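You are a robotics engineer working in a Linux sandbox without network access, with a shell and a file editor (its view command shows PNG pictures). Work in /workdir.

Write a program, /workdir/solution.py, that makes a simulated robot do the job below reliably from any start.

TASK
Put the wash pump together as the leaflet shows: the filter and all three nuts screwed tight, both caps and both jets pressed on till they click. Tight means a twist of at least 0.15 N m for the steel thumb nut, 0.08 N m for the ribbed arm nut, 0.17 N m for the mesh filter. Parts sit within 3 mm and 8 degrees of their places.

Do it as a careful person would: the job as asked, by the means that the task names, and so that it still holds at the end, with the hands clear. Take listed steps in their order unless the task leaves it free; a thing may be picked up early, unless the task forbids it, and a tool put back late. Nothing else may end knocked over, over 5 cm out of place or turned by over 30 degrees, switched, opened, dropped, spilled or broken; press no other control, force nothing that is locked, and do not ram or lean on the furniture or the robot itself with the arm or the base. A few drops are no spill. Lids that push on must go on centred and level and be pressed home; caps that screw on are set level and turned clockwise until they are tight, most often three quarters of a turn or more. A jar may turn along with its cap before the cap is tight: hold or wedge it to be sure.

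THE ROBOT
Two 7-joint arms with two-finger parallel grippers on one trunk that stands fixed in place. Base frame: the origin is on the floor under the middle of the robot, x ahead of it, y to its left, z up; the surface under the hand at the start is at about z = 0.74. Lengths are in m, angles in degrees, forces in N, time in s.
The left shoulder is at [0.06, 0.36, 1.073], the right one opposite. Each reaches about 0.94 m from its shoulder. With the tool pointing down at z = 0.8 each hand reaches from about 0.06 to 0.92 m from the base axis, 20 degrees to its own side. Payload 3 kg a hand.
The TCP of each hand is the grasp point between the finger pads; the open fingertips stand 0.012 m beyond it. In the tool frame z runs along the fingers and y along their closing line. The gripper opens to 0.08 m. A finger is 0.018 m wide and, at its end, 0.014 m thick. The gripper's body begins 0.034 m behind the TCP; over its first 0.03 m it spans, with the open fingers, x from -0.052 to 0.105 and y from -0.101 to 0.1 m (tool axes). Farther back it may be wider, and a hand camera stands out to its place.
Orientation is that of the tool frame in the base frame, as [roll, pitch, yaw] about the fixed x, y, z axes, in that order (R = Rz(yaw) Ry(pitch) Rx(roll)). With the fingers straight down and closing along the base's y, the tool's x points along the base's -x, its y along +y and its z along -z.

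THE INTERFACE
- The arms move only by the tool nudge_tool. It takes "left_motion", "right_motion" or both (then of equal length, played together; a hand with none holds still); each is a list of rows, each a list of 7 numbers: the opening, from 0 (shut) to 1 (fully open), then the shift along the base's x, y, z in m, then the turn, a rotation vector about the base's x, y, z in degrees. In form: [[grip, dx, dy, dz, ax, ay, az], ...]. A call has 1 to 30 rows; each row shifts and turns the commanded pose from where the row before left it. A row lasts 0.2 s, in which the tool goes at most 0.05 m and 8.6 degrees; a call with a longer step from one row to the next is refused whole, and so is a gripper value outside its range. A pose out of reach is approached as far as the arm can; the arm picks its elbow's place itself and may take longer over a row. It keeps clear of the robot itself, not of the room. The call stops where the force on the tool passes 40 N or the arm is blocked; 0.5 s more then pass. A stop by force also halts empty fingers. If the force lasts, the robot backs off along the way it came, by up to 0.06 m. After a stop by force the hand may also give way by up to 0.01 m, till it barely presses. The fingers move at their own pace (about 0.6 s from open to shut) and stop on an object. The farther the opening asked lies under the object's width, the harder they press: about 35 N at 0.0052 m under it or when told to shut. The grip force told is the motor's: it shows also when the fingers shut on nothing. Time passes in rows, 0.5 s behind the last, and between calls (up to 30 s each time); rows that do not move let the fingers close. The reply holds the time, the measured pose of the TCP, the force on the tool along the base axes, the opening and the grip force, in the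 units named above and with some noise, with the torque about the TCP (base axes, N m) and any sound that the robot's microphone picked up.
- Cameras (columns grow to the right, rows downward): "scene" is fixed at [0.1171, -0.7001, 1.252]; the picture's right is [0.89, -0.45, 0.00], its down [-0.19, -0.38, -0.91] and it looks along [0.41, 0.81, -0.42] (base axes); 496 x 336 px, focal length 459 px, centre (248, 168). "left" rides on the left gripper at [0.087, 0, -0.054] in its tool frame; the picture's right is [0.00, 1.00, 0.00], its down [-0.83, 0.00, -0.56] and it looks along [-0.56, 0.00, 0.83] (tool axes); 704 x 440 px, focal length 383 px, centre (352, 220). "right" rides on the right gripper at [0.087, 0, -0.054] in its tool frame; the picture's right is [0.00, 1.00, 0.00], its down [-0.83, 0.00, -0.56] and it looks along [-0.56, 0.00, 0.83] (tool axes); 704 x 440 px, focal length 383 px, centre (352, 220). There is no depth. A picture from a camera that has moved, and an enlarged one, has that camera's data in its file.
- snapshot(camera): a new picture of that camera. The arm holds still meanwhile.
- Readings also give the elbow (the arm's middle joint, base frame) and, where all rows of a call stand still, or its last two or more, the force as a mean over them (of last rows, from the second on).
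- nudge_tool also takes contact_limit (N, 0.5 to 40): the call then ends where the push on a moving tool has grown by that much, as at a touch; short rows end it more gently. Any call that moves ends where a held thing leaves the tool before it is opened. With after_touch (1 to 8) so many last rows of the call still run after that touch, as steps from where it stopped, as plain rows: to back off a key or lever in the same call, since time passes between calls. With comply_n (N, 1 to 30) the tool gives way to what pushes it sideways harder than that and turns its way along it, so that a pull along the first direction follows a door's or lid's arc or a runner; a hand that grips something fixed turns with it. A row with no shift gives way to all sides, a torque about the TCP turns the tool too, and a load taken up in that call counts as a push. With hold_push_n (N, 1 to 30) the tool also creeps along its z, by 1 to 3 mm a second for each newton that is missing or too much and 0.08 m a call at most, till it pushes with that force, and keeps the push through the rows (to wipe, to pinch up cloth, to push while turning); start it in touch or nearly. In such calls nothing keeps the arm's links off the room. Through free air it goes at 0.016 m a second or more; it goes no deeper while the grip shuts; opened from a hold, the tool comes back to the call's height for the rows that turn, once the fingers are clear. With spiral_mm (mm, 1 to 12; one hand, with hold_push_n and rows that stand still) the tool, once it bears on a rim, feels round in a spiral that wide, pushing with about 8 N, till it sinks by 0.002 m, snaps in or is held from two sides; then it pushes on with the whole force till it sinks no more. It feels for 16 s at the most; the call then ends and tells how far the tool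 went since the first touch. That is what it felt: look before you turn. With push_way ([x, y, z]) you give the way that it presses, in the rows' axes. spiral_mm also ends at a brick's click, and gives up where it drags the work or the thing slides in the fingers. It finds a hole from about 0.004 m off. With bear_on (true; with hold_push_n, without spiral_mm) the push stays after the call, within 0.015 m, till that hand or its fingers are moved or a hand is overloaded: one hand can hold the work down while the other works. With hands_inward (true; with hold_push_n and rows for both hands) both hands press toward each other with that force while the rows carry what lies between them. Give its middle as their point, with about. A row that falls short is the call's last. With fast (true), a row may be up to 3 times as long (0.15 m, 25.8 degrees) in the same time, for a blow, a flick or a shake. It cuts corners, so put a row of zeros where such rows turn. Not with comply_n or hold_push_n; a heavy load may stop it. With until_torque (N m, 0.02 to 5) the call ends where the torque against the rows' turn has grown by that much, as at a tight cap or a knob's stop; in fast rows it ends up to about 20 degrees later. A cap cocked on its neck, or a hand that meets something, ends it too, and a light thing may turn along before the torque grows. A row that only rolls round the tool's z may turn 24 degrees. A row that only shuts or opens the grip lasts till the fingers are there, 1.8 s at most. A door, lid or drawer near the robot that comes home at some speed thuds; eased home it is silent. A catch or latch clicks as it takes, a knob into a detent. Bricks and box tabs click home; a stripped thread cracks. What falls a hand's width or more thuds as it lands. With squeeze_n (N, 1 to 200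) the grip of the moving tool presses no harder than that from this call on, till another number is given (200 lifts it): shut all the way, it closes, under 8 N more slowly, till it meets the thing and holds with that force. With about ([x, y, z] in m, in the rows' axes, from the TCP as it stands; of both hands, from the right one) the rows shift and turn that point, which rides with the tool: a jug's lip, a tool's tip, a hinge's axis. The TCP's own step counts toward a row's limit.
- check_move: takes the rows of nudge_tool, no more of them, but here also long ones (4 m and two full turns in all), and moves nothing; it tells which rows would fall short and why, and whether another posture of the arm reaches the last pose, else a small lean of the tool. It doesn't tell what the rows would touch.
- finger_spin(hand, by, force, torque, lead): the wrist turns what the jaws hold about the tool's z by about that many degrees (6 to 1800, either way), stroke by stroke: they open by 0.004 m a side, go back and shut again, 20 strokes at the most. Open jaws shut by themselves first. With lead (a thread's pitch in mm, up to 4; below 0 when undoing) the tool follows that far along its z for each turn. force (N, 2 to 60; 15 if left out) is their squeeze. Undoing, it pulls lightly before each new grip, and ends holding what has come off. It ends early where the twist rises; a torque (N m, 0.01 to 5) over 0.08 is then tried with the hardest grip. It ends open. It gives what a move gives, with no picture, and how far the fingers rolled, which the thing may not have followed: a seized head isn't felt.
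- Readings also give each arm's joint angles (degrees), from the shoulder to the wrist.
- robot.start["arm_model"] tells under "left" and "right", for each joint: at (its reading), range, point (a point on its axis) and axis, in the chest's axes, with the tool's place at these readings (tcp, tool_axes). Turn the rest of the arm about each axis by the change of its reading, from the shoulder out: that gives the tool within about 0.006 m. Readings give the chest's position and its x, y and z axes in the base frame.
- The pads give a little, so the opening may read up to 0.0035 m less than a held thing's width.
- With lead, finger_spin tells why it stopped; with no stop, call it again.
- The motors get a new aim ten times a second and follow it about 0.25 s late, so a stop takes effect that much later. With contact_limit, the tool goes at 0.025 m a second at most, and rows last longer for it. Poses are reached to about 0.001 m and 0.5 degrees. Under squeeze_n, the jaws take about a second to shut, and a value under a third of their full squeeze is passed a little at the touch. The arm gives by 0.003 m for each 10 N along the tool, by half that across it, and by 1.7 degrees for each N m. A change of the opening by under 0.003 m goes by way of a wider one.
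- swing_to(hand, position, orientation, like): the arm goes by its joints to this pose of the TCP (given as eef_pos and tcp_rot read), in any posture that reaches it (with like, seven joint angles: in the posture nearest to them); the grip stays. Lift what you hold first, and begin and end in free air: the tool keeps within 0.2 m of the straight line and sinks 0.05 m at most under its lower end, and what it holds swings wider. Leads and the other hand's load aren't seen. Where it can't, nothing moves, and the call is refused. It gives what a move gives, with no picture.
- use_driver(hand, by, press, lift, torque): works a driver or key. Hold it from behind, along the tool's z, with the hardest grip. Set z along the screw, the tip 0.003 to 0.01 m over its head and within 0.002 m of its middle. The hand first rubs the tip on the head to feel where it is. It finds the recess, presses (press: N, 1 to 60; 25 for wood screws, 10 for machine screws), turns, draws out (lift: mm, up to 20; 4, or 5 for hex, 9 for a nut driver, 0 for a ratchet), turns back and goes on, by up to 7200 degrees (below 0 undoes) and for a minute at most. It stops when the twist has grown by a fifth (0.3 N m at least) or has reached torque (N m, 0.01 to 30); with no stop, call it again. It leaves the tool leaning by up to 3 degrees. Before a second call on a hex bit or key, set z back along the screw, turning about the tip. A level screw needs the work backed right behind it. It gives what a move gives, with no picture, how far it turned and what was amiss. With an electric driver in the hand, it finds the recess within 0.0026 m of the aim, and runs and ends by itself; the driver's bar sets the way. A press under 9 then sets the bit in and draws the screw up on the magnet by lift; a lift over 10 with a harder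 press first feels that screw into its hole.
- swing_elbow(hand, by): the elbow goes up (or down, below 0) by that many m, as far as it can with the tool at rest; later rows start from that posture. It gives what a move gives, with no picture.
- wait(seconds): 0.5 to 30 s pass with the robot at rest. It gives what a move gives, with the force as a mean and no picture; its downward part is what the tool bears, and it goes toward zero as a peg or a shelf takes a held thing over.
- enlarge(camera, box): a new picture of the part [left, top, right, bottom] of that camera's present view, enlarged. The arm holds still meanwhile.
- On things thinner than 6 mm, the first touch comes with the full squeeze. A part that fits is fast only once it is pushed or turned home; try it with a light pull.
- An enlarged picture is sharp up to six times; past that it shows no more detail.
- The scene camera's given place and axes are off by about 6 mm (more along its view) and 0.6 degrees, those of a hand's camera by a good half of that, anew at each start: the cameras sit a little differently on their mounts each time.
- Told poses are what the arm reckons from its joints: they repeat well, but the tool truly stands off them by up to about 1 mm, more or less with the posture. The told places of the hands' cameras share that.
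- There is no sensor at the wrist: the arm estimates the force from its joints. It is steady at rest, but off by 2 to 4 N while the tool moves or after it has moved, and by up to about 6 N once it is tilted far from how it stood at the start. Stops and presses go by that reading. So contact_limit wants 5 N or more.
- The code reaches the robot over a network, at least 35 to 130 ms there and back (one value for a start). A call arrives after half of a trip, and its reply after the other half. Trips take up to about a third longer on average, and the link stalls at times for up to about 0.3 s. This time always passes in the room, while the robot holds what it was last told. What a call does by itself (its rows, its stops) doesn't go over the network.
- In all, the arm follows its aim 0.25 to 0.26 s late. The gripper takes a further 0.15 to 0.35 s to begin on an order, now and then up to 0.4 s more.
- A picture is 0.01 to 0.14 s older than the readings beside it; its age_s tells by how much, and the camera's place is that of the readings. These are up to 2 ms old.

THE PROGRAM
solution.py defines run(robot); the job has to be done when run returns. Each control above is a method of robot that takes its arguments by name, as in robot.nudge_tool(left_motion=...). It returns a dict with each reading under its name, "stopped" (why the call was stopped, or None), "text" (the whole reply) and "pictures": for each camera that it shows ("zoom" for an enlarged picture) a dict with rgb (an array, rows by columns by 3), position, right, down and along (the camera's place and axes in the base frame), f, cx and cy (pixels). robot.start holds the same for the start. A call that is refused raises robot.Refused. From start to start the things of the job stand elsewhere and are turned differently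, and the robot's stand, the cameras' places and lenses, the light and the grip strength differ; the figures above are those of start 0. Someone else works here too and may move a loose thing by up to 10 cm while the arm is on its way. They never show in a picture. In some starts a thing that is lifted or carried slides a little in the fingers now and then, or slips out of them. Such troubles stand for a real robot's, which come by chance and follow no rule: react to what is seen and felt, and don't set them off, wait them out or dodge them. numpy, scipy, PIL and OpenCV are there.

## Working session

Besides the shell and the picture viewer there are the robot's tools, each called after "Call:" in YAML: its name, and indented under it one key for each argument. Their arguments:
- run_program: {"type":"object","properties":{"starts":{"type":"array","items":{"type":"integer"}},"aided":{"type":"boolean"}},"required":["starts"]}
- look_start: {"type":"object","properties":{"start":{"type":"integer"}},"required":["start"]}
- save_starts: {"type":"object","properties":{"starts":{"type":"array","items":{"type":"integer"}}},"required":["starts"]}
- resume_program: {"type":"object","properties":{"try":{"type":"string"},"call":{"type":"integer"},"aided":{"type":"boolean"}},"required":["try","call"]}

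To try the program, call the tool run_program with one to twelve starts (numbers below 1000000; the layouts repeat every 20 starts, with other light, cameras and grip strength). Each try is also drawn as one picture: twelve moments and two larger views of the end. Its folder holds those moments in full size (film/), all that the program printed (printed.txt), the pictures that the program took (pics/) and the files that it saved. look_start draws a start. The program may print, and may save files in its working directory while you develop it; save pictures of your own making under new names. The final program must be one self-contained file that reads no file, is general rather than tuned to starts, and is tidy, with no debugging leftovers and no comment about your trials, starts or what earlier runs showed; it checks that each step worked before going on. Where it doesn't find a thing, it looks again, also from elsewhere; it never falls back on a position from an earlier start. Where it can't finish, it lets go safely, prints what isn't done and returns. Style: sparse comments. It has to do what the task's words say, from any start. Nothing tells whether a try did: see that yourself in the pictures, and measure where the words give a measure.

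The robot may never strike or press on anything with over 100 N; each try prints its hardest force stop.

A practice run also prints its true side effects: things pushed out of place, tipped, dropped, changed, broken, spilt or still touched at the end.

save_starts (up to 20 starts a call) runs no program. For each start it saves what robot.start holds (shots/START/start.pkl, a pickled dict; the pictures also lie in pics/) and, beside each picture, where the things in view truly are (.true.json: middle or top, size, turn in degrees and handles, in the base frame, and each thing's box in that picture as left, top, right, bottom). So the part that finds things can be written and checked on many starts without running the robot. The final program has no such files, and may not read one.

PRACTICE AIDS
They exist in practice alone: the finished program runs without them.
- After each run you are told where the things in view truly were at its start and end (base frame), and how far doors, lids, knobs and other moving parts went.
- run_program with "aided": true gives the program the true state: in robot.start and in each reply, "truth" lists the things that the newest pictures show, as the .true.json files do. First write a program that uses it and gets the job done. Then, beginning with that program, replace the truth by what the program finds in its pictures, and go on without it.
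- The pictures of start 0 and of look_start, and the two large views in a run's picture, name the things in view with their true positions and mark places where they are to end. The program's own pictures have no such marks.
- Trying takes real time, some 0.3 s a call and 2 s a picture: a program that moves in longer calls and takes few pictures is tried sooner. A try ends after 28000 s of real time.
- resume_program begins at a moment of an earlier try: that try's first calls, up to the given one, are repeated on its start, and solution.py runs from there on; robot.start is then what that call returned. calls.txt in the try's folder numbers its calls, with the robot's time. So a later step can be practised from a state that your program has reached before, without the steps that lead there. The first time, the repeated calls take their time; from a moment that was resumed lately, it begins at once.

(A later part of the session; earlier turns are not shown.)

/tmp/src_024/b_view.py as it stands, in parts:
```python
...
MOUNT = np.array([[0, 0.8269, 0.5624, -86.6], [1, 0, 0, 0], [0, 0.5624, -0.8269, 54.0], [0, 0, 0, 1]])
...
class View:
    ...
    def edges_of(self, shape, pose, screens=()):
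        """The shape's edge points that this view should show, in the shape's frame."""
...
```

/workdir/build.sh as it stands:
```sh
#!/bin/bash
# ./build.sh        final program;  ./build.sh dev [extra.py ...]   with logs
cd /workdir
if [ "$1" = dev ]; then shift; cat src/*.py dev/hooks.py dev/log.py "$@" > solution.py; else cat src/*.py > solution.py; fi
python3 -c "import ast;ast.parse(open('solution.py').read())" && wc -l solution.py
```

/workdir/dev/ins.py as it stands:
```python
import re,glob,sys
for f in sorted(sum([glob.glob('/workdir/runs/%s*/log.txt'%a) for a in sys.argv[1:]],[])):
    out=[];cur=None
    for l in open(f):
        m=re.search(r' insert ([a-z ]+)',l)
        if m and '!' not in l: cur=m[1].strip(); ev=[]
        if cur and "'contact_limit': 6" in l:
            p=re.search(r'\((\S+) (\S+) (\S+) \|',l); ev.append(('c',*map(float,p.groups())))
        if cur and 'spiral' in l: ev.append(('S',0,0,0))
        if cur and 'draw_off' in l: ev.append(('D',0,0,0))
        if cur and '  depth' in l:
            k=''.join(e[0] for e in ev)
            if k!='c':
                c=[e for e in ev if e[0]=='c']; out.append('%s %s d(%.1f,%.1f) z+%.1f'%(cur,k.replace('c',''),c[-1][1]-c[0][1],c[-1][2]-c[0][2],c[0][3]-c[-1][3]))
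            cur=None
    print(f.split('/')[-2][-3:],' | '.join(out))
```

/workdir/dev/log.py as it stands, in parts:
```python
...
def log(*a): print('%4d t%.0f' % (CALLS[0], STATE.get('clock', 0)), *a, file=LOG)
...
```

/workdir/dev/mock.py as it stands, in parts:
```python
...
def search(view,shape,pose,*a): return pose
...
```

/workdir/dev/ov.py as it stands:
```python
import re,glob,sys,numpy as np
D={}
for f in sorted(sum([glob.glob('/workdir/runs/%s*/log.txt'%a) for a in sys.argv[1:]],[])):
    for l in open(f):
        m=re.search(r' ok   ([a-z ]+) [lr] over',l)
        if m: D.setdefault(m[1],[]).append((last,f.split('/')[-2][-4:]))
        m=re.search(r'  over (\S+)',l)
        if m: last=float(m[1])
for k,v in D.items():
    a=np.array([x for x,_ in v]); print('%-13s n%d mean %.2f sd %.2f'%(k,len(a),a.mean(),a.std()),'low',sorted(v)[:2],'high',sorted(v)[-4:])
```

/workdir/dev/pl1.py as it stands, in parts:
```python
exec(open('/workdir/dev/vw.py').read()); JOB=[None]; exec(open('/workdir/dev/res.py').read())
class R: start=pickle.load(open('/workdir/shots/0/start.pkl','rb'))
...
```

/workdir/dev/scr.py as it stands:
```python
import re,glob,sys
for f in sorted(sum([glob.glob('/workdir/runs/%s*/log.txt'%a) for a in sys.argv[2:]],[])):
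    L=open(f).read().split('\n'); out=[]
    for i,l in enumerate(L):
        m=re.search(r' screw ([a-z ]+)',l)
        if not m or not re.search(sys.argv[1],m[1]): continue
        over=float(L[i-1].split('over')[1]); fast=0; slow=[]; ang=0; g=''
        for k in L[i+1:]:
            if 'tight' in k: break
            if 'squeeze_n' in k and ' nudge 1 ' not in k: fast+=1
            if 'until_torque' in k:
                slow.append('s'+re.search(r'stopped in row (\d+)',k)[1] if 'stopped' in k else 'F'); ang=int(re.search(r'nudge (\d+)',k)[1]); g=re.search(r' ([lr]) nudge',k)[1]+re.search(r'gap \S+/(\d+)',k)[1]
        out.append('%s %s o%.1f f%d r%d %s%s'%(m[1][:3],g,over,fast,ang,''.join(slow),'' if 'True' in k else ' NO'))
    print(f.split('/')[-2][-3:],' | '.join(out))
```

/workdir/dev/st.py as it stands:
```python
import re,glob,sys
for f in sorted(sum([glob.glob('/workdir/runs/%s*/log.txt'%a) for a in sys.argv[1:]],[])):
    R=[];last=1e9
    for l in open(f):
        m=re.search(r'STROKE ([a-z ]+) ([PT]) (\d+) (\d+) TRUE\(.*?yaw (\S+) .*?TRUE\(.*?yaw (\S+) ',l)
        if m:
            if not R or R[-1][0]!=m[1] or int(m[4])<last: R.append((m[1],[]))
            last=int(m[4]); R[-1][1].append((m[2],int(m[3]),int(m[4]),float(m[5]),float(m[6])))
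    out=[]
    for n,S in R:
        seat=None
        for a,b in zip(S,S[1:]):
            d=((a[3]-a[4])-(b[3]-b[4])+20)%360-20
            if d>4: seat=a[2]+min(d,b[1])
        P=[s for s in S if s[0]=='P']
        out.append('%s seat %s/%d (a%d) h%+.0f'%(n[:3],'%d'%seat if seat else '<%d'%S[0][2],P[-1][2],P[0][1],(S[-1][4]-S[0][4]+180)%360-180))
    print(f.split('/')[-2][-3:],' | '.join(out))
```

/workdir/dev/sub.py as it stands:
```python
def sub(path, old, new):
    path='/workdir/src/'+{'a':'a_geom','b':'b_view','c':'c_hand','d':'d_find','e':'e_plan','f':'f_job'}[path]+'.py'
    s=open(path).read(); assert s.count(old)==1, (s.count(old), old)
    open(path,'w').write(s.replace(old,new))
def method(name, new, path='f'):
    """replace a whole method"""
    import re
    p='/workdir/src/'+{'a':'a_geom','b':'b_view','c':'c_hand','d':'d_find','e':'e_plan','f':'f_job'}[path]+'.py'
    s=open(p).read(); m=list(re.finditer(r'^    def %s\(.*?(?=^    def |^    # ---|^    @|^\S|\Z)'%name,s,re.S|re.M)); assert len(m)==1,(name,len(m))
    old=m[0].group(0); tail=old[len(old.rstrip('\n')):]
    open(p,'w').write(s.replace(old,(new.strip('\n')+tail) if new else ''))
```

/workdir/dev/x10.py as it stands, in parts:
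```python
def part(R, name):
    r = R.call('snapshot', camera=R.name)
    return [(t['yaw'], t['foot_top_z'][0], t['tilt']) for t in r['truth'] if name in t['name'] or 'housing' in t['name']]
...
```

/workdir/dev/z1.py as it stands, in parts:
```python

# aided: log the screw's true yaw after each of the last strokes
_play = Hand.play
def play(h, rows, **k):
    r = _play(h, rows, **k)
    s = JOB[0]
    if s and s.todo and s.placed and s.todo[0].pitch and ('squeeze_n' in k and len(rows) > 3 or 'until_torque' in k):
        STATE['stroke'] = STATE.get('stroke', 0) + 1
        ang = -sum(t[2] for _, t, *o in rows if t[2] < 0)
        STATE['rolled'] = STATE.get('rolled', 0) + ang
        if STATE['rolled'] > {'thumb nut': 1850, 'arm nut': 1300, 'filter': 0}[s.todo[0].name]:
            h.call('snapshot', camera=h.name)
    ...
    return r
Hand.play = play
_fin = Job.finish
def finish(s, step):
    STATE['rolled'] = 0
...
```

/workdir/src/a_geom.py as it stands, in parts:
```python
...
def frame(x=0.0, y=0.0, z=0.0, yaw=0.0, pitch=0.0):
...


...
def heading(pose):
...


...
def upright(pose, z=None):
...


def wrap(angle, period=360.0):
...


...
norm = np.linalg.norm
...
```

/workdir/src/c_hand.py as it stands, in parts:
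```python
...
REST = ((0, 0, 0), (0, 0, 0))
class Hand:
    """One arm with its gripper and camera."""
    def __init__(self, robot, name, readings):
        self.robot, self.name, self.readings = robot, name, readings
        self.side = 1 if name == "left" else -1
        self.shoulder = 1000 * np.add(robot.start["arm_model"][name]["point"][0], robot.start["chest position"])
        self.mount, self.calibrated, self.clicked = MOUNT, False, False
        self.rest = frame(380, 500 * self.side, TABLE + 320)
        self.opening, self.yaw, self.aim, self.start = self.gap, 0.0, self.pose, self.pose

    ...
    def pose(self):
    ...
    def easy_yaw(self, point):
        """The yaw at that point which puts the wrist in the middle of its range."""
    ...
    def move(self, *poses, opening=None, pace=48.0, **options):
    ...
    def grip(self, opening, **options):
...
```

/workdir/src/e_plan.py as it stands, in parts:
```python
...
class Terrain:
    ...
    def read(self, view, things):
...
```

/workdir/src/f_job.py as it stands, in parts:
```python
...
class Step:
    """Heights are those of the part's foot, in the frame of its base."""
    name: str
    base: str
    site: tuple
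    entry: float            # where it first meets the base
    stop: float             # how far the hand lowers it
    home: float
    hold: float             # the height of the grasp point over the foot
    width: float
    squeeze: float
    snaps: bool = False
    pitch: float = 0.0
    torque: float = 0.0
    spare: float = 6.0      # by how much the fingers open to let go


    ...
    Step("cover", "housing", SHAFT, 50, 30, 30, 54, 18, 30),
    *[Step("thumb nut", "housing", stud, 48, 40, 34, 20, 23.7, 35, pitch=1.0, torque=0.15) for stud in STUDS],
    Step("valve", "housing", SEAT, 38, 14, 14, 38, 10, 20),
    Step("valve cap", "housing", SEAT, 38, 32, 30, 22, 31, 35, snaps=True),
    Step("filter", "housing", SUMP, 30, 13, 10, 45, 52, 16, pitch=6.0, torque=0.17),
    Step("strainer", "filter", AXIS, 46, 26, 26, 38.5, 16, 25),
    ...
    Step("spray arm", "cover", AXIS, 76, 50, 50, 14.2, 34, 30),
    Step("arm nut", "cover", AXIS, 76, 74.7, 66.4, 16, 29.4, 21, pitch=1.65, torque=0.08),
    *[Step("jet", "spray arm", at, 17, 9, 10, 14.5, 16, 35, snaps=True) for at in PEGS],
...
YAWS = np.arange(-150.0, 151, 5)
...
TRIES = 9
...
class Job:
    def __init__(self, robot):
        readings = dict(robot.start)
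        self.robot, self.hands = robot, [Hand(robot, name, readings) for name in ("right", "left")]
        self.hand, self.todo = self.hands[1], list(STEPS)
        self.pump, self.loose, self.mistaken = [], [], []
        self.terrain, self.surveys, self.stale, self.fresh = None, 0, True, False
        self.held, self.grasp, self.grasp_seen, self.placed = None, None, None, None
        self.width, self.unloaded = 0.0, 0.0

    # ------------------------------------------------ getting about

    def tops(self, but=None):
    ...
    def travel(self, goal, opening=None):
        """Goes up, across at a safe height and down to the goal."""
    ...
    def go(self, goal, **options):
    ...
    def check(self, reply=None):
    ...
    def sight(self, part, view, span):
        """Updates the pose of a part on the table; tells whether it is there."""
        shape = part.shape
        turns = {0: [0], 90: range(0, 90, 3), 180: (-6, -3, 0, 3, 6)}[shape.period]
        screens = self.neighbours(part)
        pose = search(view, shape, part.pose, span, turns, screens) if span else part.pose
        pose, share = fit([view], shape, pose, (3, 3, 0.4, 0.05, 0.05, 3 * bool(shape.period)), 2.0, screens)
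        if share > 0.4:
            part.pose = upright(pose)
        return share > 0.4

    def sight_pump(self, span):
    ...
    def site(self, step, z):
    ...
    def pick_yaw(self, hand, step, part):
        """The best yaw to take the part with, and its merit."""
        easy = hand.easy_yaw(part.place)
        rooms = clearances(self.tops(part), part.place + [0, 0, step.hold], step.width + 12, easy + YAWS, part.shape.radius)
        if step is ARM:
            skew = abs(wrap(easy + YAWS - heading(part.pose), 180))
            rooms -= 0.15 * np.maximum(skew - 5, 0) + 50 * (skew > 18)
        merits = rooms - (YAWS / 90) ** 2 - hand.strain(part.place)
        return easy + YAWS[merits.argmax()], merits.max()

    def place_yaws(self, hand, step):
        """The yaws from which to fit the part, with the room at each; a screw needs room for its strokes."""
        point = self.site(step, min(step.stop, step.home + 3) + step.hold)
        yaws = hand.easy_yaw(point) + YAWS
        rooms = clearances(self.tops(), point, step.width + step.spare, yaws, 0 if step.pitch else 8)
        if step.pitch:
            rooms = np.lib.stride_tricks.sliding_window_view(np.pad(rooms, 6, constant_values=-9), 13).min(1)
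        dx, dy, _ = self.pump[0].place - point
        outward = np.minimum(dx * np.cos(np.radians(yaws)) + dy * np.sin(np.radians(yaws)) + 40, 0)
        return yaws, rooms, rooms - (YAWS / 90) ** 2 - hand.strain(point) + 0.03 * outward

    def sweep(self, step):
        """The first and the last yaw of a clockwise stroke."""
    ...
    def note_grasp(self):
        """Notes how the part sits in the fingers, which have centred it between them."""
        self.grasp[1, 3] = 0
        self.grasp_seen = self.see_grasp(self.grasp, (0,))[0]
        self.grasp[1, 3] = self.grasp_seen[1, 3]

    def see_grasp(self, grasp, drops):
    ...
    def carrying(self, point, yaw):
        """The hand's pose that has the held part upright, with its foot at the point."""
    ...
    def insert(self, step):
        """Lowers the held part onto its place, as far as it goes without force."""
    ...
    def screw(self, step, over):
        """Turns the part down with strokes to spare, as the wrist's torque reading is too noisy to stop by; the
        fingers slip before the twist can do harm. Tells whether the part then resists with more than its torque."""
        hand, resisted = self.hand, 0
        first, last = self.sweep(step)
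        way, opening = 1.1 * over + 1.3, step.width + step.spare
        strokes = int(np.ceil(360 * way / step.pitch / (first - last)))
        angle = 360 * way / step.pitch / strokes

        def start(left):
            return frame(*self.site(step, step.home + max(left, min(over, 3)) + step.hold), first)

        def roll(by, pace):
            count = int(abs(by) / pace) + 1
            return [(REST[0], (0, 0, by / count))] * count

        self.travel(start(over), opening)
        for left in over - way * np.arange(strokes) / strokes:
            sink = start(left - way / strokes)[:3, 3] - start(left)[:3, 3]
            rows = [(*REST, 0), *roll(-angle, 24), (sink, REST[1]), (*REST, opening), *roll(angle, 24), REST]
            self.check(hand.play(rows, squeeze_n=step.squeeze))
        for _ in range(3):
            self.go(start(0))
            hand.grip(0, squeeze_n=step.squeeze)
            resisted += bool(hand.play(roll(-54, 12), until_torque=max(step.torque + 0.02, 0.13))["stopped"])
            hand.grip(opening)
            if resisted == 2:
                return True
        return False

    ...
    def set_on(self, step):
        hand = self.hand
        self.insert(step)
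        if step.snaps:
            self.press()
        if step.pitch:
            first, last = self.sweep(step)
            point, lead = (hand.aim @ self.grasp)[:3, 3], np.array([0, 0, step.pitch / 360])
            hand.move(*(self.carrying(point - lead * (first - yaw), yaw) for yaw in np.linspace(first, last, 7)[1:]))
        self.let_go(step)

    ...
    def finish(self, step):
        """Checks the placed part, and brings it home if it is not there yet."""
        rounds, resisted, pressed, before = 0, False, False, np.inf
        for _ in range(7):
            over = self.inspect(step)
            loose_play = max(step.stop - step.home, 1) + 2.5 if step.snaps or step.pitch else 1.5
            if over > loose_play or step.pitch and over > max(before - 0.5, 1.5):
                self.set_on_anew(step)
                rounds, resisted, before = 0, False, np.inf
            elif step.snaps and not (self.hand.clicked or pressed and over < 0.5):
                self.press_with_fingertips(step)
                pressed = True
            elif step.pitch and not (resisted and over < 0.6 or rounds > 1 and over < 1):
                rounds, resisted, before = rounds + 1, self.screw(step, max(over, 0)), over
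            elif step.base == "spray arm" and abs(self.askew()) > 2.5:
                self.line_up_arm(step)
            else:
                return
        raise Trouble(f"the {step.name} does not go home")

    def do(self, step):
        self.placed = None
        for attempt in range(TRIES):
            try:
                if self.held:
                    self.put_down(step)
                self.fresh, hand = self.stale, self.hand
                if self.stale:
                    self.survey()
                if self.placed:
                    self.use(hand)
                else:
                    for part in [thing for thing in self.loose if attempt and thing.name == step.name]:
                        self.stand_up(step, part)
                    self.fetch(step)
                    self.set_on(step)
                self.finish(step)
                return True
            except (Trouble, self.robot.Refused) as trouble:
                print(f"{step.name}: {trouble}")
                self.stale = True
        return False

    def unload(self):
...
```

```bash
cd /workdir && export OPENBLAS_NUM_THREADS=1 && python3 dev/scr.py . 038 | sed 's/ o[-0-9.]* f[0-9]* r5//g' | cut -c1-170; python3 - <<'E'
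import sys; sys.path.insert(0,'/workdir/dev')
from sub import *
method('screw','''
    def screw(self, step, over, beyond):
        """Turns the part down by count and somewhat beyond, as the wrist's torque reading is too noisy to stop by;
        the fingers slip before the twist can do harm. Tells whether the part then resists with more than its torque."""
        hand, opening = self.hand, step.width + step.spare
        first, last = self.sweep(step)
        total = min(step.turn, 360 * (over + beyond) / step.pitch)
        strokes = int(np.ceil(total / (first - last)))
        angle, lead = total / strokes, step.pitch * total / strokes / 360

        def start(left):
            return frame(*self.site(step, step.home + max(left, min(over, 3)) + step.hold), first)

        def roll(by, pace):
            count = int(abs(by) / pace) + 1
            return [(REST[0], (0, 0, by / count))] * count

        self.travel(start(over), opening)
        for left in over - lead * np.arange(strokes):
            sink = start(left - lead)[:3, 3] - start(left)[:3, 3]
            rows = [(*REST, 0), *roll(-angle, 24), (sink, REST[1]), (*REST, opening), *roll(angle, 24), REST]
            self.check(hand.play(rows, squeeze_n=step.squeeze))
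        for _ in range(2):
            self.go(start(0))
            hand.grip(0, squeeze_n=step.squeeze)
            resists = hand.play(roll(-40, 12), until_torque=max(step.torque + 0.01, 0.12))["stopped"]
            hand.grip(opening)
            if resists:
                return True
        return False
''')
sub('f','''            elif step.pitch and not (resisted and over < 0.6 or rounds > 1 and over < 1):
                rounds, resisted, before = rounds + 1, self.screw(step, max(over, 0)), over
''','''            elif step.pitch and not (resisted and over < 0.8 or rounds > 1 and over < 1.1):
                resisted = self.screw(step, max(over, 0), 0.5 if rounds else 2)
                rounds, before = rounds + 1, over
''')
sub('f','''            first, last = self.sweep(step)
            point, lead = (hand.aim @ self.grasp)[:3, 3], np.array([0, 0, step.pitch / 360])
            hand.move(*(self.carrying(point - lead * (first - yaw), yaw) for yaw in np.linspace(first, last, 7)[1:]))
''','''            point, lead = (hand.aim @ self.grasp)[:3, 3], np.array([0, 0, step.pitch / 360])
            hand.move(*(self.carrying(point - lead * turn, hand.yaw - turn) for turn in range(15, 61, 15)))
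''')
sub('f','''    pitch: float = 0.0
''','''    pitch: float = 0.0
    turn: float = 0.0       # what its thread takes once it has caught, with some to spare
''')
sub('f','pitch=1.0, torque=0.15','pitch=1.0, turn=2500, torque=0.15')
sub('f','pitch=6.0, torque=0.17','pitch=6.0, turn=170, torque=0.17')
sub('f','76, 74.7, 66.4, 16, 29.4, 21, pitch=1.65, torque=0.08','76, 75.2, 66.3, 16, 29.4, 21, pitch=1.75, turn=2085, torque=0.08')
# failure memory
method('strain','''
    def strain(self, point, turns=0.0):
        """How unwillingly the arm works at that point, turned so far from its easy yaw."""
        distance = self.distance(point)
        awkward = 0.003 * max(distance - 730, 0) ** 2 + 0.004 * max(305 - distance, 0) ** 2
        crossed = 0.12 * max(-self.side * point[1] - 240, 0)
        failed = [heading(pose) - self.easy_yaw(point) for pose in self.failures if norm(pose[:2, 3] - point[:2]) < 50]
        again = np.any([abs(wrap(turns - turn)) < 35 for turn in failed], axis=0)
        return 0.004 * distance + awkward + crossed + (turns / 90) ** 2 + 5 * len(failed) + 6 * again
''','c')
sub('c','self.mount, self.calibrated, self.clicked = MOUNT, False, False','self.mount, self.calibrated, self.clicked, self.failures = MOUNT, False, False, []')
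sub('f','merits = rooms - (YAWS / 90) ** 2 - hand.strain(part.place)','merits = rooms - hand.strain(part.place, YAWS)')
sub('f','rooms - (YAWS / 90) ** 2 - hand.strain(point) + 0.03 * outward','rooms - hand.strain(point, YAWS) + 0.03 * outward')
sub('f','''        self.placed = None
        for attempt in range(TRIES):
''','''        self.placed = None
        for hand in self.hands:
            hand.failures.clear()
        for attempt in range(TRIES):
''')
sub('f','''                print(f"{step.name}: {trouble}")
                self.stale = True
''','''                print(f"{step.name}: {trouble}")
                self.hand.failures.append(self.hand.pose)
                self.stale = True
''')
# hidden at the last look
sub('f','''        """Updates the pose of a part on the table; tells whether it is there."""
''','''        """Updates the pose of a part on the table; tells whether it is there. A last look may be blocked."""
''')
sub('f','''            part.pose = upright(pose)
        return share > 0.4
''','''            part.pose = upright(pose)
        return share > 0.4 or not span and len(view.edges_of(*part, screens)) < 0.4 * len(view.edges_of(*part))
''')
sub('f','''        self.grasp_seen = self.see_grasp(self.grasp, (0,))[0]
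        self.grasp[1, 3] = self.grasp_seen[1, 3]
''','''        seen, share = self.see_grasp(self.grasp, (0,))
        self.grasp_seen = seen if share > 0.3 else self.grasp
        self.grasp[1, 3] = self.grasp_seen[1, 3]
''')
E
grep -h -B1 "  grasp" runs/03[5-8]*/log.txt | grep "fit#" | awk '{for(i=1;i<=NF;i++) if($i ~ /^0\.[0-9][0-9]$/ && $(i-1) ~ /\)$/) print $5,$i}' | sort -k2 -n | head -8 | tr '\n' ';'
```

```text
160 thu r28 s5s2 | thu r28 s2s2 | fil r15 s2s3 | arm r19 s2s4
164 thu l20 s2s2 | thu r20 s3s5 | fil r15 s2s3 | fil r15 s2s2 | arm l20 s2s2
165 thu r32 s2s2 | thu r32 s3s3 | thu r32 s3s4 | fil r17 s2s3 | arm l20 s2s2
168 thu r32 s2s2 | thu r29 s3s3 | fil l14 s2s2 | arm r21 s2s2
171 thu r31 s2s2 | thu l31 s3s3 | fil r13 s2s2 | fil r14 s2s2 | arm r17 s2s2
172 thu r38 s2s2 | thu r38 s2s2 | fil r15 s3s3 | arm r19 s3s3
173 thu l28 s2s4 | thu r28 s2s2 | fil r14 s2s2
176 thu l32 s3s3 | thu r32 s2s2 | fil r15 s2s2 | arm l19 s2s3
jet 0.06;thumb 0.11;thumb 0.13;jet 0.15;thumb 0.15;arm 0.16;jet 0.16;thumb 0.16;
```

```bash
cd /workdir && export OPENBLAS_NUM_THREADS=1 && python3 - <<'E'
import re,glob,sys
sys.path.insert(0,'/workdir/dev')
from sub import *
sub('f','roll(-40, 12), until','roll(-54, 12), until')
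R=[]
for f in glob.glob('runs/03[5-8]*/log.txt'):
    L=open(f).read().split('\n')
    for a,b,c in zip(L,L[1:],L[2:]):
        if 'squeeze_n' in a and 'fit#' in b and '  grasp' in c:
            m=re.search(r'v\d+ ([a-z ]+) \(.*?\) (\d\.\d\d)',b); R.append((float(m[2]),m[1]))
print(len(R),sorted(R)[:10])
E
./build.sh dev dev/z1.py && python3 dev/mock.py 22 | tail -3
```

```text
548 [(0.06, 'jet'), (0.48, 'arm nut'), (0.52, 'strainer'), (0.54, 'arm nut'), (0.55, 'arm nut'), (0.55, 'seal'), (0.56, 'arm nut'), (0.56, 'arm nut'), (0.56, 'filter'), (0.57, 'arm nut')]
1766 solution.py
The pump is put together.
3.829688787460327
```

Call:
run_program:
  starts: [173,165,164,171,174,177,178,179]
  aided: true

```text
start 173: the program ran to its end; ended at 892 s after 571 calls; force stops 0; side effects: none; picture: runs/039_start173/film.png
truly, at the start (base frame, m): pump housing middle [0.525, 0.05, 0.764], turned -90.0 degrees; shaft seal middle [0.323, 0.219, 0.744], turned -124.0 degrees; pump impeller middle [0.392, 0.271, 0.75], turned -81.0 degrees; pump cover middle [0.507, 0.291, 0.778], turned -132.0 degrees; thrust ring middle [0.296, 0.266, 0.745], turned -89.0 degrees; spare spray arm middle [0.328, 0.095, 0.749], turned -167.0 degrees; drain valve middle [0.563, 0.191, 0.757], turned -115.0 degrees; coarse strainer middle [0.569, -0.123, 0.759], turned -153.0 degrees; impeller cap middle [0.627, 0.111, 0.745], turned 69.0 degrees; steel thumb nut middle [0.374, -0.104, 0.749], turned 49.0 degrees; steel thumb nut middle [0.65, -0.073, 0.749], turned 43.0 degrees; ribbed arm nut middle [0.332, -0.158, 0.748], turned 109.0 degrees; spray jet middle [0.326, -0.076, 0.746], turned -69.0 degrees; spray jet middle [0.327, -0.029, 0.746], turned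 118.0 degrees; valve cap middle [0.647, 0.063, 0.752], turned -127.0 degrees; mesh filter middle [0.485, -0.17, 0.763], turned -176.0 degrees
truly, at the end (base frame, m): pump housing middle [0.525, 0.05, 0.764], turned -96.0 degrees; pump cover middle [0.519, 0.086, 0.808], turned -96.0 degrees; thrust ring middle [0.519, 0.086, 0.815], turned -115.0 degrees; spare spray arm middle [0.519, 0.086, 0.828], turned -97.0 degrees; coarse strainer middle [0.486, -0.002, 0.795], turned -141.0 degrees; steel thumb nut middle [0.566, 0.081, 0.783], turned 139.0 degrees; steel thumb nut middle [0.471, 0.09, 0.783], turned -167.0 degrees; ribbed arm nut middle [0.519, 0.086, 0.844], turned 35.0 degrees; spray jet middle [0.509, 0.004, 0.837], turned -78.0 degrees; spray jet middle [0.528, 0.167, 0.837], turned 127.0 degrees; valve cap middle [0.55, -0.015, 0.782], turned 142.0 degrees; mesh filter middle [0.485, -0.002, 0.773], turned 69.0 degrees; chrome bell middle [0.59, 0.455, 0.757], turned -90.0 degrees; red cartridge middle [0.42, 0.41, 0.763], turned -90.0 degrees; soap pump middle [0.62, -0.445, 0.808], turned -90.0 degrees; wash pump leaflet middle [0.814, 0.069, 0.873], turned -98.0 degrees
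The pump is put together.

start 165: the program ran to its end; ended at 975 s after 601 calls; force stops 0; side effects: none; picture: runs/039_start165/film.png
truly, at the start (base frame, m): pump housing middle [0.579, -0.022, 0.764], turned -92.0 degrees; shaft seal middle [0.439, 0.053, 0.744], turned 175.0 degrees; pump impeller middle [0.338, 0.034, 0.75], turned -166.0 degrees; pump cover middle [0.667, 0.237, 0.778], turned 20.0 degrees; thrust ring middle [0.489, 0.236, 0.745], turned -87.0 degrees; spare spray arm middle [0.386, -0.083, 0.749], turned -32.0 degrees; drain valve middle [0.565, 0.106, 0.757], turned 101.0 degrees; coarse strainer middle [0.582, -0.276, 0.759], turned -113.0 degrees; impeller cap middle [0.684, -0.101, 0.745], turned 90.0 degrees; steel thumb nut middle [0.429, -0.311, 0.749], turned 92.0 degrees; steel thumb nut middle [0.65, -0.306, 0.749], turned -58.0 degrees; ribbed arm nut middle [0.41, 0.103, 0.748], turned -159.0 degrees; spray jet middle [0.602, -0.167, 0.746], turned -167.0 degrees; spray jet middle [0.534, -0.147, 0.746], turned -131.0 degrees; valve cap middle [0.664, -0.159, 0.752], turned -175.0 degrees; mesh filter middle [0.361, -0.267, 0.763], turned -92.0 degrees
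truly, at the end (base frame, m): pump housing middle [0.579, -0.024, 0.764], turned -100.0 degrees; pump cover middle [0.576, 0.012, 0.808], turned -100.0 degrees; thrust ring middle [0.576, 0.012, 0.815], turned -126.0 degrees; spare spray arm middle [0.576, 0.012, 0.828], turned -98.0 degrees; coarse strainer middle [0.536, -0.072, 0.795], turned -94.0 degrees; steel thumb nut middle [0.623, 0.003, 0.783], turned 151.0 degrees; steel thumb nut middle [0.528, 0.021, 0.783], turned 163.0 degrees; ribbed arm nut middle [0.576, 0.012, 0.844], turned 122.0 degrees; spray jet middle [0.588, 0.093, 0.837], turned -108.0 degrees; spray jet middle [0.564, -0.069, 0.837], turned -99.0 degrees; valve cap middle [0.599, -0.091, 0.782], turned -162.0 degrees; mesh filter middle [0.536, -0.072, 0.773], turned 149.0 degrees; soap pump middle [0.67, -0.545, 0.808], turned -90.0 degrees; wooden pump holder middle [0.67, -0.545, 0.763], turned -90.0 degrees; wash pump leaflet middle [0.809, -0.094, 0.873], turned -90.0 degrees; red cartridge middle [0.47, 0.31, 0.763], turned -90.0 degrees
jet: the jet is not where it was
The pump is put together.

start 164: the program ran to its end; ended at 909 s after 579 calls; force stops 0; side effects: none; picture: runs/039_start164/film.png
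truly, at the start (base frame, m): pump housing middle [0.479, 0.007, 0.764], turned -171.0 degrees; shaft seal middle [0.546, 0.128, 0.744], turned 13.0 degrees; pump impeller middle [0.589, 0.304, 0.75], turned 159.0 degrees; pump cover middle [0.369, 0.24, 0.778], turned 115.0 degrees; thrust ring middle [0.376, 0.145, 0.745], turned -160.0 degrees; spare spray arm middle [0.289, 0.012, 0.749], turned -111.0 degrees; drain valve middle [0.584, 0.158, 0.757], turned 164.0 degrees; coarse strainer middle [0.617, -0.185, 0.759], turned -88.0 degrees; impeller cap middle [0.479, 0.249, 0.745], turned 53.0 degrees; steel thumb nut middle [0.444, -0.228, 0.749], turned -34.0 degrees; steel thumb nut middle [0.511, -0.126, 0.749], turned -15.0 degrees; ribbed arm nut middle [0.273, -0.252, 0.748], turned 173.0 degrees; spray jet middle [0.388, -0.138, 0.746], turned 107.0 degrees; spray jet middle [0.517, -0.189, 0.746], turned -109.0 degrees; valve cap middle [0.641, -0.022, 0.752], turned 27.0 degrees; mesh filter middle [0.317, -0.183, 0.763], turned -117.0 degrees
truly, at the end (base frame, m): pump housing middle [0.478, 0.005, 0.764], turned -176.0 degrees; pump cover middle [0.512, 0.018, 0.808], turned 4.0 degrees; thrust ring middle [0.512, 0.018, 0.815], turned -117.0 degrees; spare spray arm middle [0.513, 0.018, 0.828], turned -177.0 degrees; coarse strainer middle [0.421, 0.035, 0.795], turned -41.0 degrees; steel thumb nut middle [0.509, 0.066, 0.783], turned 20.0 degrees; steel thumb nut middle [0.516, -0.03, 0.783], turned -3.0 degrees; ribbed arm nut middle [0.512, 0.018, 0.844], turned 120.0 degrees; spray jet middle [0.595, 0.022, 0.837], turned 106.0 degrees; spray jet middle [0.431, 0.014, 0.837], turned -83.0 degrees; valve cap middle [0.418, -0.031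, 0.782], turned 64.0 degrees; mesh filter middle [0.421, 0.035, 0.773], turned 43.0 degrees; chrome bell middle [0.59, 0.405, 0.757], turned -90.0 degrees; acrylic knob middle [0.505, 0.39, 0.751], turned -90.0 degrees; red cartridge middle [0.42, 0.36, 0.763], turned -90.0 degrees; soap pump middle [0.62, -0.495, 0.808], turned -90.0 degrees
The pump is put together.

start 171: the program ran to its end; ended at 953 s after 615 calls; force stops 0; side effects: none; picture: runs/039_start171/film.png
truly, at the start (base frame, m): pump housing middle [0.633, -0.11, 0.764], turned -88.0 degrees; shaft seal middle [0.412, 0.039, 0.744], turned -121.0 degrees; pump impeller middle [0.394, -0.193, 0.75], turned -76.0 degrees; pump cover middle [0.703, 0.112, 0.778], turned -73.0 degrees; thrust ring middle [0.694, 0.233, 0.745], turned -142.0 degrees; spare spray arm middle [0.428, -0.066, 0.749], turned 151.0 degrees; drain valve middle [0.614, 0.018, 0.757], turned -5.0 degrees; coarse strainer middle [0.524, -0.357, 0.759], turned 175.0 degrees; impeller cap middle [0.481, 0.195, 0.745], turned -43.0 degrees; steel thumb nut middle [0.482, 0.057, 0.749], turned -163.0 degrees; steel thumb nut middle [0.397, -0.287, 0.749], turned -63.0 degrees; ribbed arm nut middle [0.51, -0.234, 0.748], turned -66.0 degrees; spray jet middle [0.451, -0.247, 0.746], turned 14.0 degrees; spray jet middle [0.725, -0.296, 0.746], turned -114.0 degrees; valve cap middle [0.847, -0.288, 0.752], turned -173.0 degrees; mesh filter middle [0.63, -0.266, 0.763], turned -70.0 degrees
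truly, at the end (base frame, m): pump housing middle [0.631, -0.112, 0.764], turned -93.0 degrees; pump cover middle [0.623, -0.076, 0.808], turned -93.0 degrees; thrust ring middle [0.623, -0.076, 0.815], turned -160.0 degrees; spare spray arm middle [0.623, -0.076, 0.828], turned 89.0 degrees; coarse strainer middle [0.595, -0.165, 0.795], turned -62.0 degrees; steel thumb nut middle [0.575, -0.074, 0.783], turned 99.0 degrees; steel thumb nut middle [0.67, -0.078, 0.783], turned -120.0 degrees; ribbed arm nut middle [0.623, -0.076, 0.844], turned -142.0 degrees; spray jet middle [0.624, 0.006, 0.837], turned -29.0 degrees; spray jet middle [0.621, -0.158, 0.837], turned -76.0 degrees; valve cap middle [0.66, -0.175, 0.782], turned -176.0 degrees; mesh filter middle [0.594, -0.165, 0.773], turned -173.0 degrees; red cartridge middle [0.52, 0.26, 0.763], turned -90.0 degrees; blue button middle [0.455, 0.26, 0.747], turned -90.0 degrees; acrylic knob middle [0.605, 0.29, 0.751], turned -90.0 degrees; knurled bonnet nut middle [0.525, 0.325, 0.747], turned -90.0 degrees
impeller cap: the impeller cap is not where it was
The pump is put together.

start 174: the program ran to its end; ended at 868 s after 563 calls; force stops 0; side effects: none; picture: runs/039_start174/film.png
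truly, at the start (base frame, m): pump housing middle [0.553, -0.033, 0.764], turned 153.0 degrees; shaft seal middle [0.364, 0.04, 0.744], turned 124.0 degrees; pump impeller middle [0.42, 0.252, 0.75], turned -97.0 degrees; pump cover middle [0.605, 0.211, 0.778], turned -49.0 degrees; thrust ring middle [0.491, 0.163, 0.745], turned 82.0 degrees; spare spray arm middle [0.288, 0.171, 0.749], turned -91.0 degrees; drain valve middle [0.734, -0.224, 0.757], turned -51.0 degrees; coarse strainer middle [0.594, -0.258, 0.759], turned 86.0 degrees; impeller cap middle [0.339, 0.101, 0.745], turned 81.0 degrees; steel thumb nut middle [0.629, -0.195, 0.749], turned -82.0 degrees; steel thumb nut middle [0.566, -0.187, 0.749], turned -32.0 degrees; ribbed arm nut middle [0.369, 0.177, 0.748], turned -15.0 degrees; spray jet middle [0.46, -0.199, 0.746], turned 71.0 degrees; spray jet middle [0.29, -0.061, 0.746], turned 161.0 degrees; valve cap middle [0.393, -0.16, 0.752], turned 65.0 degrees; mesh filter middle [0.307, -0.222, 0.763], turned 84.0 degrees
truly, at the end (base frame, m): pump housing middle [0.552, -0.032, 0.764], turned 146.0 degrees; pump cover middle [0.587, -0.043, 0.808], turned -34.0 degrees; thrust ring middle [0.587, -0.043, 0.815], turned 76.0 degrees; spare spray arm middle [0.586, -0.043, 0.828], turned -34.0 degrees; coarse strainer middle [0.525, 0.026, 0.795], turned -146.0 degrees; steel thumb nut middle [0.614, -0.003, 0.783], turned -90.0 degrees; steel thumb nut middle [0.56, -0.083, 0.783], turned -66.0 degrees; ribbed arm nut middle [0.587, -0.043, 0.844], turned -107.0 degrees; spray jet middle [0.655, -0.088, 0.837], turned 152.0 degrees; spray jet middle [0.518, 0.003, 0.837], turned -150.0 degrees; valve cap middle [0.483, -0.024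, 0.782], turned 94.0 degrees; mesh filter middle [0.525, 0.027, 0.773], turned 31.0 degrees; soap pump middle [0.62, -0.495, 0.808], turned -90.0 degrees; wooden pump holder middle [0.62, -0.495, 0.763], turned -90.0 degrees; red cartridge middle [0.42, 0.36, 0.763], turned -90.0 degrees; pump collar middle [0.545, -0.55, 0.748], turned -90.0 degrees
The pump is put together.

start 177: the program ran to its end; ended at 957 s after 605 calls; force stops 0; side effects: none; picture: runs/039_start177/film.png
truly, at the start (base frame, m): pump housing middle [0.487, 0.029, 0.764], turned -88.0 degrees; shaft seal middle [0.507, 0.296, 0.744], turned -175.0 degrees; pump impeller middle [0.355, 0.19, 0.75], turned 165.0 degrees; pump cover middle [0.601, 0.245, 0.778], turned -64.0 degrees; thrust ring middle [0.602, 0.113, 0.745], turned 151.0 degrees; spare spray arm middle [0.371, 0.011, 0.749], turned -91.0 degrees; drain valve middle [0.686, 0.14, 0.757], turned 179.0 degrees; coarse strainer middle [0.623, -0.105, 0.759], turned 96.0 degrees; impeller cap middle [0.285, 0.103, 0.745], turned 103.0 degrees; steel thumb nut middle [0.263, -0.209, 0.749], turned -32.0 degrees; steel thumb nut middle [0.584, -0.204, 0.749], turned 106.0 degrees; ribbed arm nut middle [0.747, -0.126, 0.748], turned 28.0 degrees; spray jet middle [0.322, -0.142, 0.746], turned -54.0 degrees; spray jet middle [0.48, -0.223, 0.746], turned -57.0 degrees; valve cap middle [0.613, -0.001, 0.752], turned 57.0 degrees; mesh filter middle [0.502, -0.136, 0.763], turned 113.0 degrees
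truly, at the end (base frame, m): pump housing middle [0.484, 0.028, 0.764], turned -95.0 degrees; pump cover middle [0.478, 0.064, 0.808], turned -95.0 degrees; spare spray arm middle [0.478, 0.064, 0.828], turned -95.0 degrees; coarse strainer middle [0.447, -0.024, 0.795], turned 110.0 degrees; steel thumb nut middle [0.525, 0.06, 0.783], turned 68.0 degrees; steel thumb nut middle [0.429, 0.068, 0.783], turned -15.0 degrees; ribbed arm nut middle [0.478, 0.064, 0.844], turned -5.0 degrees; spray jet middle [0.485, 0.146, 0.837], turned -43.0 degrees; spray jet middle [0.471, -0.017, 0.837], turned -65.0 degrees; valve cap middle [0.511, -0.036, 0.782], turned 28.0 degrees; mesh filter middle [0.446, -0.024, 0.773], turned 4.0 degrees; soap pump middle [0.62, -0.445, 0.808], turned -90.0 degrees; red cartridge middle [0.42, 0.41, 0.763], turned -90.0 degrees; acrylic knob middle [0.505, 0.44, 0.751], turned -90.0 degrees; chrome bell middle [0.59, 0.455, 0.757], turned -90.0 degrees; blue button middle [0.355, 0.41, 0.747], turned -90.0 degrees
impeller: something has moved
The pump is put together.

start 178: the program ran to its end; ended at 989 s after 625 calls; force stops 0; side effects: none; picture: runs/039_start178/film.png
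truly, at the start (base frame, m): pump housing middle [0.577, -0.016, 0.764], turned -87.0 degrees; shaft seal middle [0.369, -0.093, 0.744], turned 61.0 degrees; pump impeller middle [0.386, 0.154, 0.75], turned -66.0 degrees; pump cover middle [0.617, 0.24, 0.778], turned 123.0 degrees; thrust ring middle [0.382, 0.041, 0.745], turned -36.0 degrees; spare spray arm middle [0.447, -0.005, 0.749], turned -84.0 degrees; drain valve middle [0.71, -0.163, 0.757], turned 169.0 degrees; coarse strainer middle [0.656, -0.164, 0.759], turned -103.0 degrees; impeller cap middle [0.61, 0.119, 0.745], turned -41.0 degrees; steel thumb nut middle [0.306, -0.021, 0.749], turned 96.0 degrees; steel thumb nut middle [0.44, -0.241, 0.749], turned -14.0 degrees; ribbed arm nut middle [0.491, -0.186, 0.748], turned -137.0 degrees; spray jet middle [0.36, -0.047, 0.746], turned 130.0 degrees; spray jet middle [0.344, -0.24, 0.746], turned -27.0 degrees; valve cap middle [0.677, -0.257, 0.752], turned 43.0 degrees; mesh filter middle [0.702, -0.082, 0.763], turned 94.0 degrees
truly, at the end (base frame, m): pump housing middle [0.576, -0.014, 0.764], turned -91.0 degrees; pump cover middle [0.567, 0.021, 0.808], turned 89.0 degrees; spare spray arm middle [0.567, 0.021, 0.828], turned -92.0 degrees; coarse strainer middle [0.542, -0.069, 0.795], turned -92.0 degrees; steel thumb nut middle [0.614, 0.02, 0.783], turned -156.0 degrees; steel thumb nut middle [0.518, 0.021, 0.783], turned -84.0 degrees; ribbed arm nut middle [0.567, 0.021, 0.844], turned 155.0 degrees; spray jet middle [0.57, 0.103, 0.837], turned 140.0 degrees; spray jet middle [0.564, -0.061, 0.837], turned -9.0 degrees; valve cap middle [0.607, -0.077, 0.782], turned 163.0 degrees; mesh filter middle [0.541, -0.069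, 0.773], turned 18.0 degrees; red cartridge middle [0.47, 0.36, 0.763], turned -90.0 degrees; acrylic knob middle [0.555, 0.39, 0.751], turned -90.0 degrees; chrome bell middle [0.64, 0.405, 0.757], turned -90.0 degrees; blue button middle [0.405, 0.36, 0.747], turned -90.0 degrees; soap pump middle [0.67, -0.495, 0.808], turned -90.0 degrees
arm nut: the arm nut is not where it was
The pump is put together.

start 179: the program ran to its end; ended at 884 s after 595 calls; force stops 0; side effects: none; picture: runs/039_start179/film.png
truly, at the start (base frame, m): pump housing middle [0.499, -0.006, 0.764], turned -83.0 degrees; shaft seal middle [0.333, 0.276, 0.744], turned -36.0 degrees; pump impeller middle [0.29, 0.032, 0.75], turned 90.0 degrees; pump cover middle [0.361, 0.187, 0.778], turned -63.0 degrees; thrust ring middle [0.492, 0.179, 0.745], turned -180.0 degrees; spare spray arm middle [0.375, 0.0, 0.749], turned -90.0 degrees; drain valve middle [0.631, 0.146, 0.757], turned -96.0 degrees; coarse strainer middle [0.666, -0.204, 0.759], turned -84.0 degrees; impeller cap middle [0.308, -0.029, 0.745], turned -85.0 degrees; steel thumb nut middle [0.663, -0.131, 0.749], turned 1.0 degrees; steel thumb nut middle [0.419, -0.237, 0.749], turned -5.0 degrees; spray jet middle [0.357, -0.213, 0.746], turned -43.0 degrees; spray jet middle [0.388, -0.166, 0.746], turned 144.0 degrees; valve cap middle [0.644, -0.01, 0.752], turned -130.0 degrees; mesh filter middle [0.298, -0.083, 0.763], turned 8.0 degrees; wash pump leaflet middle [0.82, 0.113, 0.873], turned -81.0 degrees
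truly, at the end (base frame, m): pump housing middle [0.497, -0.007, 0.764], turned -87.0 degrees; pump cover middle [0.485, 0.027, 0.808], turned -87.0 degrees; thrust ring middle [0.485, 0.027, 0.815], turned 167.0 degrees; spare spray arm middle [0.485, 0.028, 0.828], turned -87.0 degrees; coarse strainer middle [0.467, -0.064, 0.795], turned -64.0 degrees; steel thumb nut middle [0.437, 0.025, 0.783], turned 129.0 degrees; steel thumb nut middle [0.533, 0.03, 0.783], turned 112.0 degrees; ribbed arm nut middle [0.485, 0.027, 0.844], turned -78.0 degrees; spray jet middle [0.49, -0.054, 0.837], turned -15.0 degrees; spray jet middle [0.481, 0.11, 0.837], turned 154.0 degrees; valve cap middle [0.532, -0.067, 0.782], turned -164.0 degrees; mesh filter middle [0.466, -0.064, 0.773], turned -117.0 degrees; wash pump leaflet middle [0.82, 0.113, 0.873], turned -81.0 degrees; chrome bell middle [0.59, 0.405, 0.757], turned -90.0 degrees; acrylic knob middle [0.505, 0.39, 0.751], turned -90.0 degrees; red cartridge middle [0.42, 0.36, 0.763], turned -90.0 degrees
The pump is put together.
```

```bash
cd /workdir; python3 dev/st.py 039; python3 dev/scr.py . 039 | sed 's/ f[0-9]* r5//g' | cut -c1-170; python3 dev/ins.py 039 | sed 's/ d([^)]*)//g'; python3 dev/ov.py 038 039 | grep "nut\|filter"
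```

```text
164 thu seat 2140/2500 (a74) h-1 | thu seat 2129/2500 (a78) h+0 | fil seat 121/170 (a85) h-3 | arm seat 1903/2085 (a70) h-2
165 thu seat 2118/2500 (a74) h-1 | thu seat 2115/2500 (a69) h-1 | fil seat 121/170 (a57) h-4 | arm seat 1910/2085 (a174) h-2
171 thu seat 2140/2500 (a74) h+0 | thu seat 2125/2500 (a74) h+0 | fil seat 121/170 (a57) h-1 | arm seat 1905/2085 (a77) h-3
173 thu seat 2111/2500 (a74) h+0 | thu seat 2125/2500 (a74) h+0 | fil seat 122/170 (a57) h-3 | arm seat 1916/2085 (a174) h-3
174 thu seat 2129/2500 (a78) h-1 | thu seat 2127/2500 (a78) h+0 | fil seat 121/170 (a57) h-2 | arm seat 1912/2085 (a174) h-5
177 thu seat 2122/2500 (a78) h+0 | thu seat 2113/2500 (a74) h-1 | fil seat 120/170 (a57) h-2 | arm seat 1911/2085 (a174) h-5
178 thu seat 2123/2500 (a78) h+0 | thu seat 2125/2500 (a78) h+0 | fil seat 122/170 (a57) h-1 | arm seat 1903/2085 (a70) h-2
179 thu seat 2124/2500 (a74) h+0 | thu seat 2109/2500 (a74) h+0 | fil seat 120/170 (a85) h-2 | arm seat 1909/2085 (a174) h-2
164 thu l21 o6.0 s2 | thu r20 o5.8 s3 | fil r15 o2.5 s2 | arm l20 o9.2 s2
165 thu r32 o5.5 s3 | thu r32 o5.7 s3 | fil r15 o2.1 s3 | arm l19 o9.0 s2
171 thu r31 o5.8 s2 | thu l31 o5.6 s2 | fil r13 o2.5 s2 | arm r15 o9.3 s2
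173 thu l28 o5.8 s2 | thu r28 o5.4 s2 | fil r14 o2.2 s2 | arm r19 o9.1 s2
174 thu l33 o5.9 s2 | thu r32 o5.7 s2 | fil l13 o2.4 s2 | arm l20 o9.4 s2
177 thu l29 o5.7 s5 | thu r31 o5.7 s2 | fil r12 o2.3 s2 | arm r20 o8.7 s2
178 thu l22 o5.8 s5 | thu l23 o5.7 s5 | fil r12 o2.4 s2 | arm l23 o9.6 s2
179 thu l23 o5.9 s2 | thu r23 o5.5 s3 | fil r11 o2.5 s2 | arm r23 o9.1 s2
164 
165 impeller cap DS z+4.9 | thumb nut S z+7.3
171 impeller cap D z+3.0 | thrust ring D z+24.1
173 thumb nut S z+6.7 | valve D z+21.4
174 
177 thumb nut S z+7.2
178 impeller DS z+18.3 | thumb nut S z+7.8
179 impeller D z+24.7 | valve cap DS z+7.0 | strainer D z+17.6
thumb nut     n32 mean -0.12 sd 0.29 low [(-0.53, 't178'), (-0.49, 't165')] high [(0.36, 't176'), (0.41, 't165'), (0.43, 't171'), (0.47, 't177')]
filter        n16 mean 0.28 sd 0.21 low [(-0.14, 't160'), (-0.13, 't176')] high [(0.43, 't178'), (0.51, 't179'), (0.52, 't171'), (0.63, 't174')]
arm nut       n15 mean -0.18 sd 0.25 low [(-0.88, 't164'), (-0.42, 't171')] high [(0.0, 't179'), (0.02, 't172'), (0.1, 't178'), (0.19, 't174')]
```

```bash
cd /workdir && export OPENBLAS_NUM_THREADS=1 && python3 - <<'E'
import sys; sys.path.insert(0,'/workdir/dev')
from sub import *
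sub('f','45, 52, 16, pitch=6.0','45, 52, 18, pitch=6.0')
E
./build.sh dev && python3 dev/mock.py 22 | tail -3; rm -rf runs/029*/views runs/029*/fits runs/035*/fits runs/036*/fits; df -h /workdir | tail -1
```

```text
1746 solution.py
The pump is put together.
3.464437484741211
/dev/vda        252G   15G   67G  19% /
```

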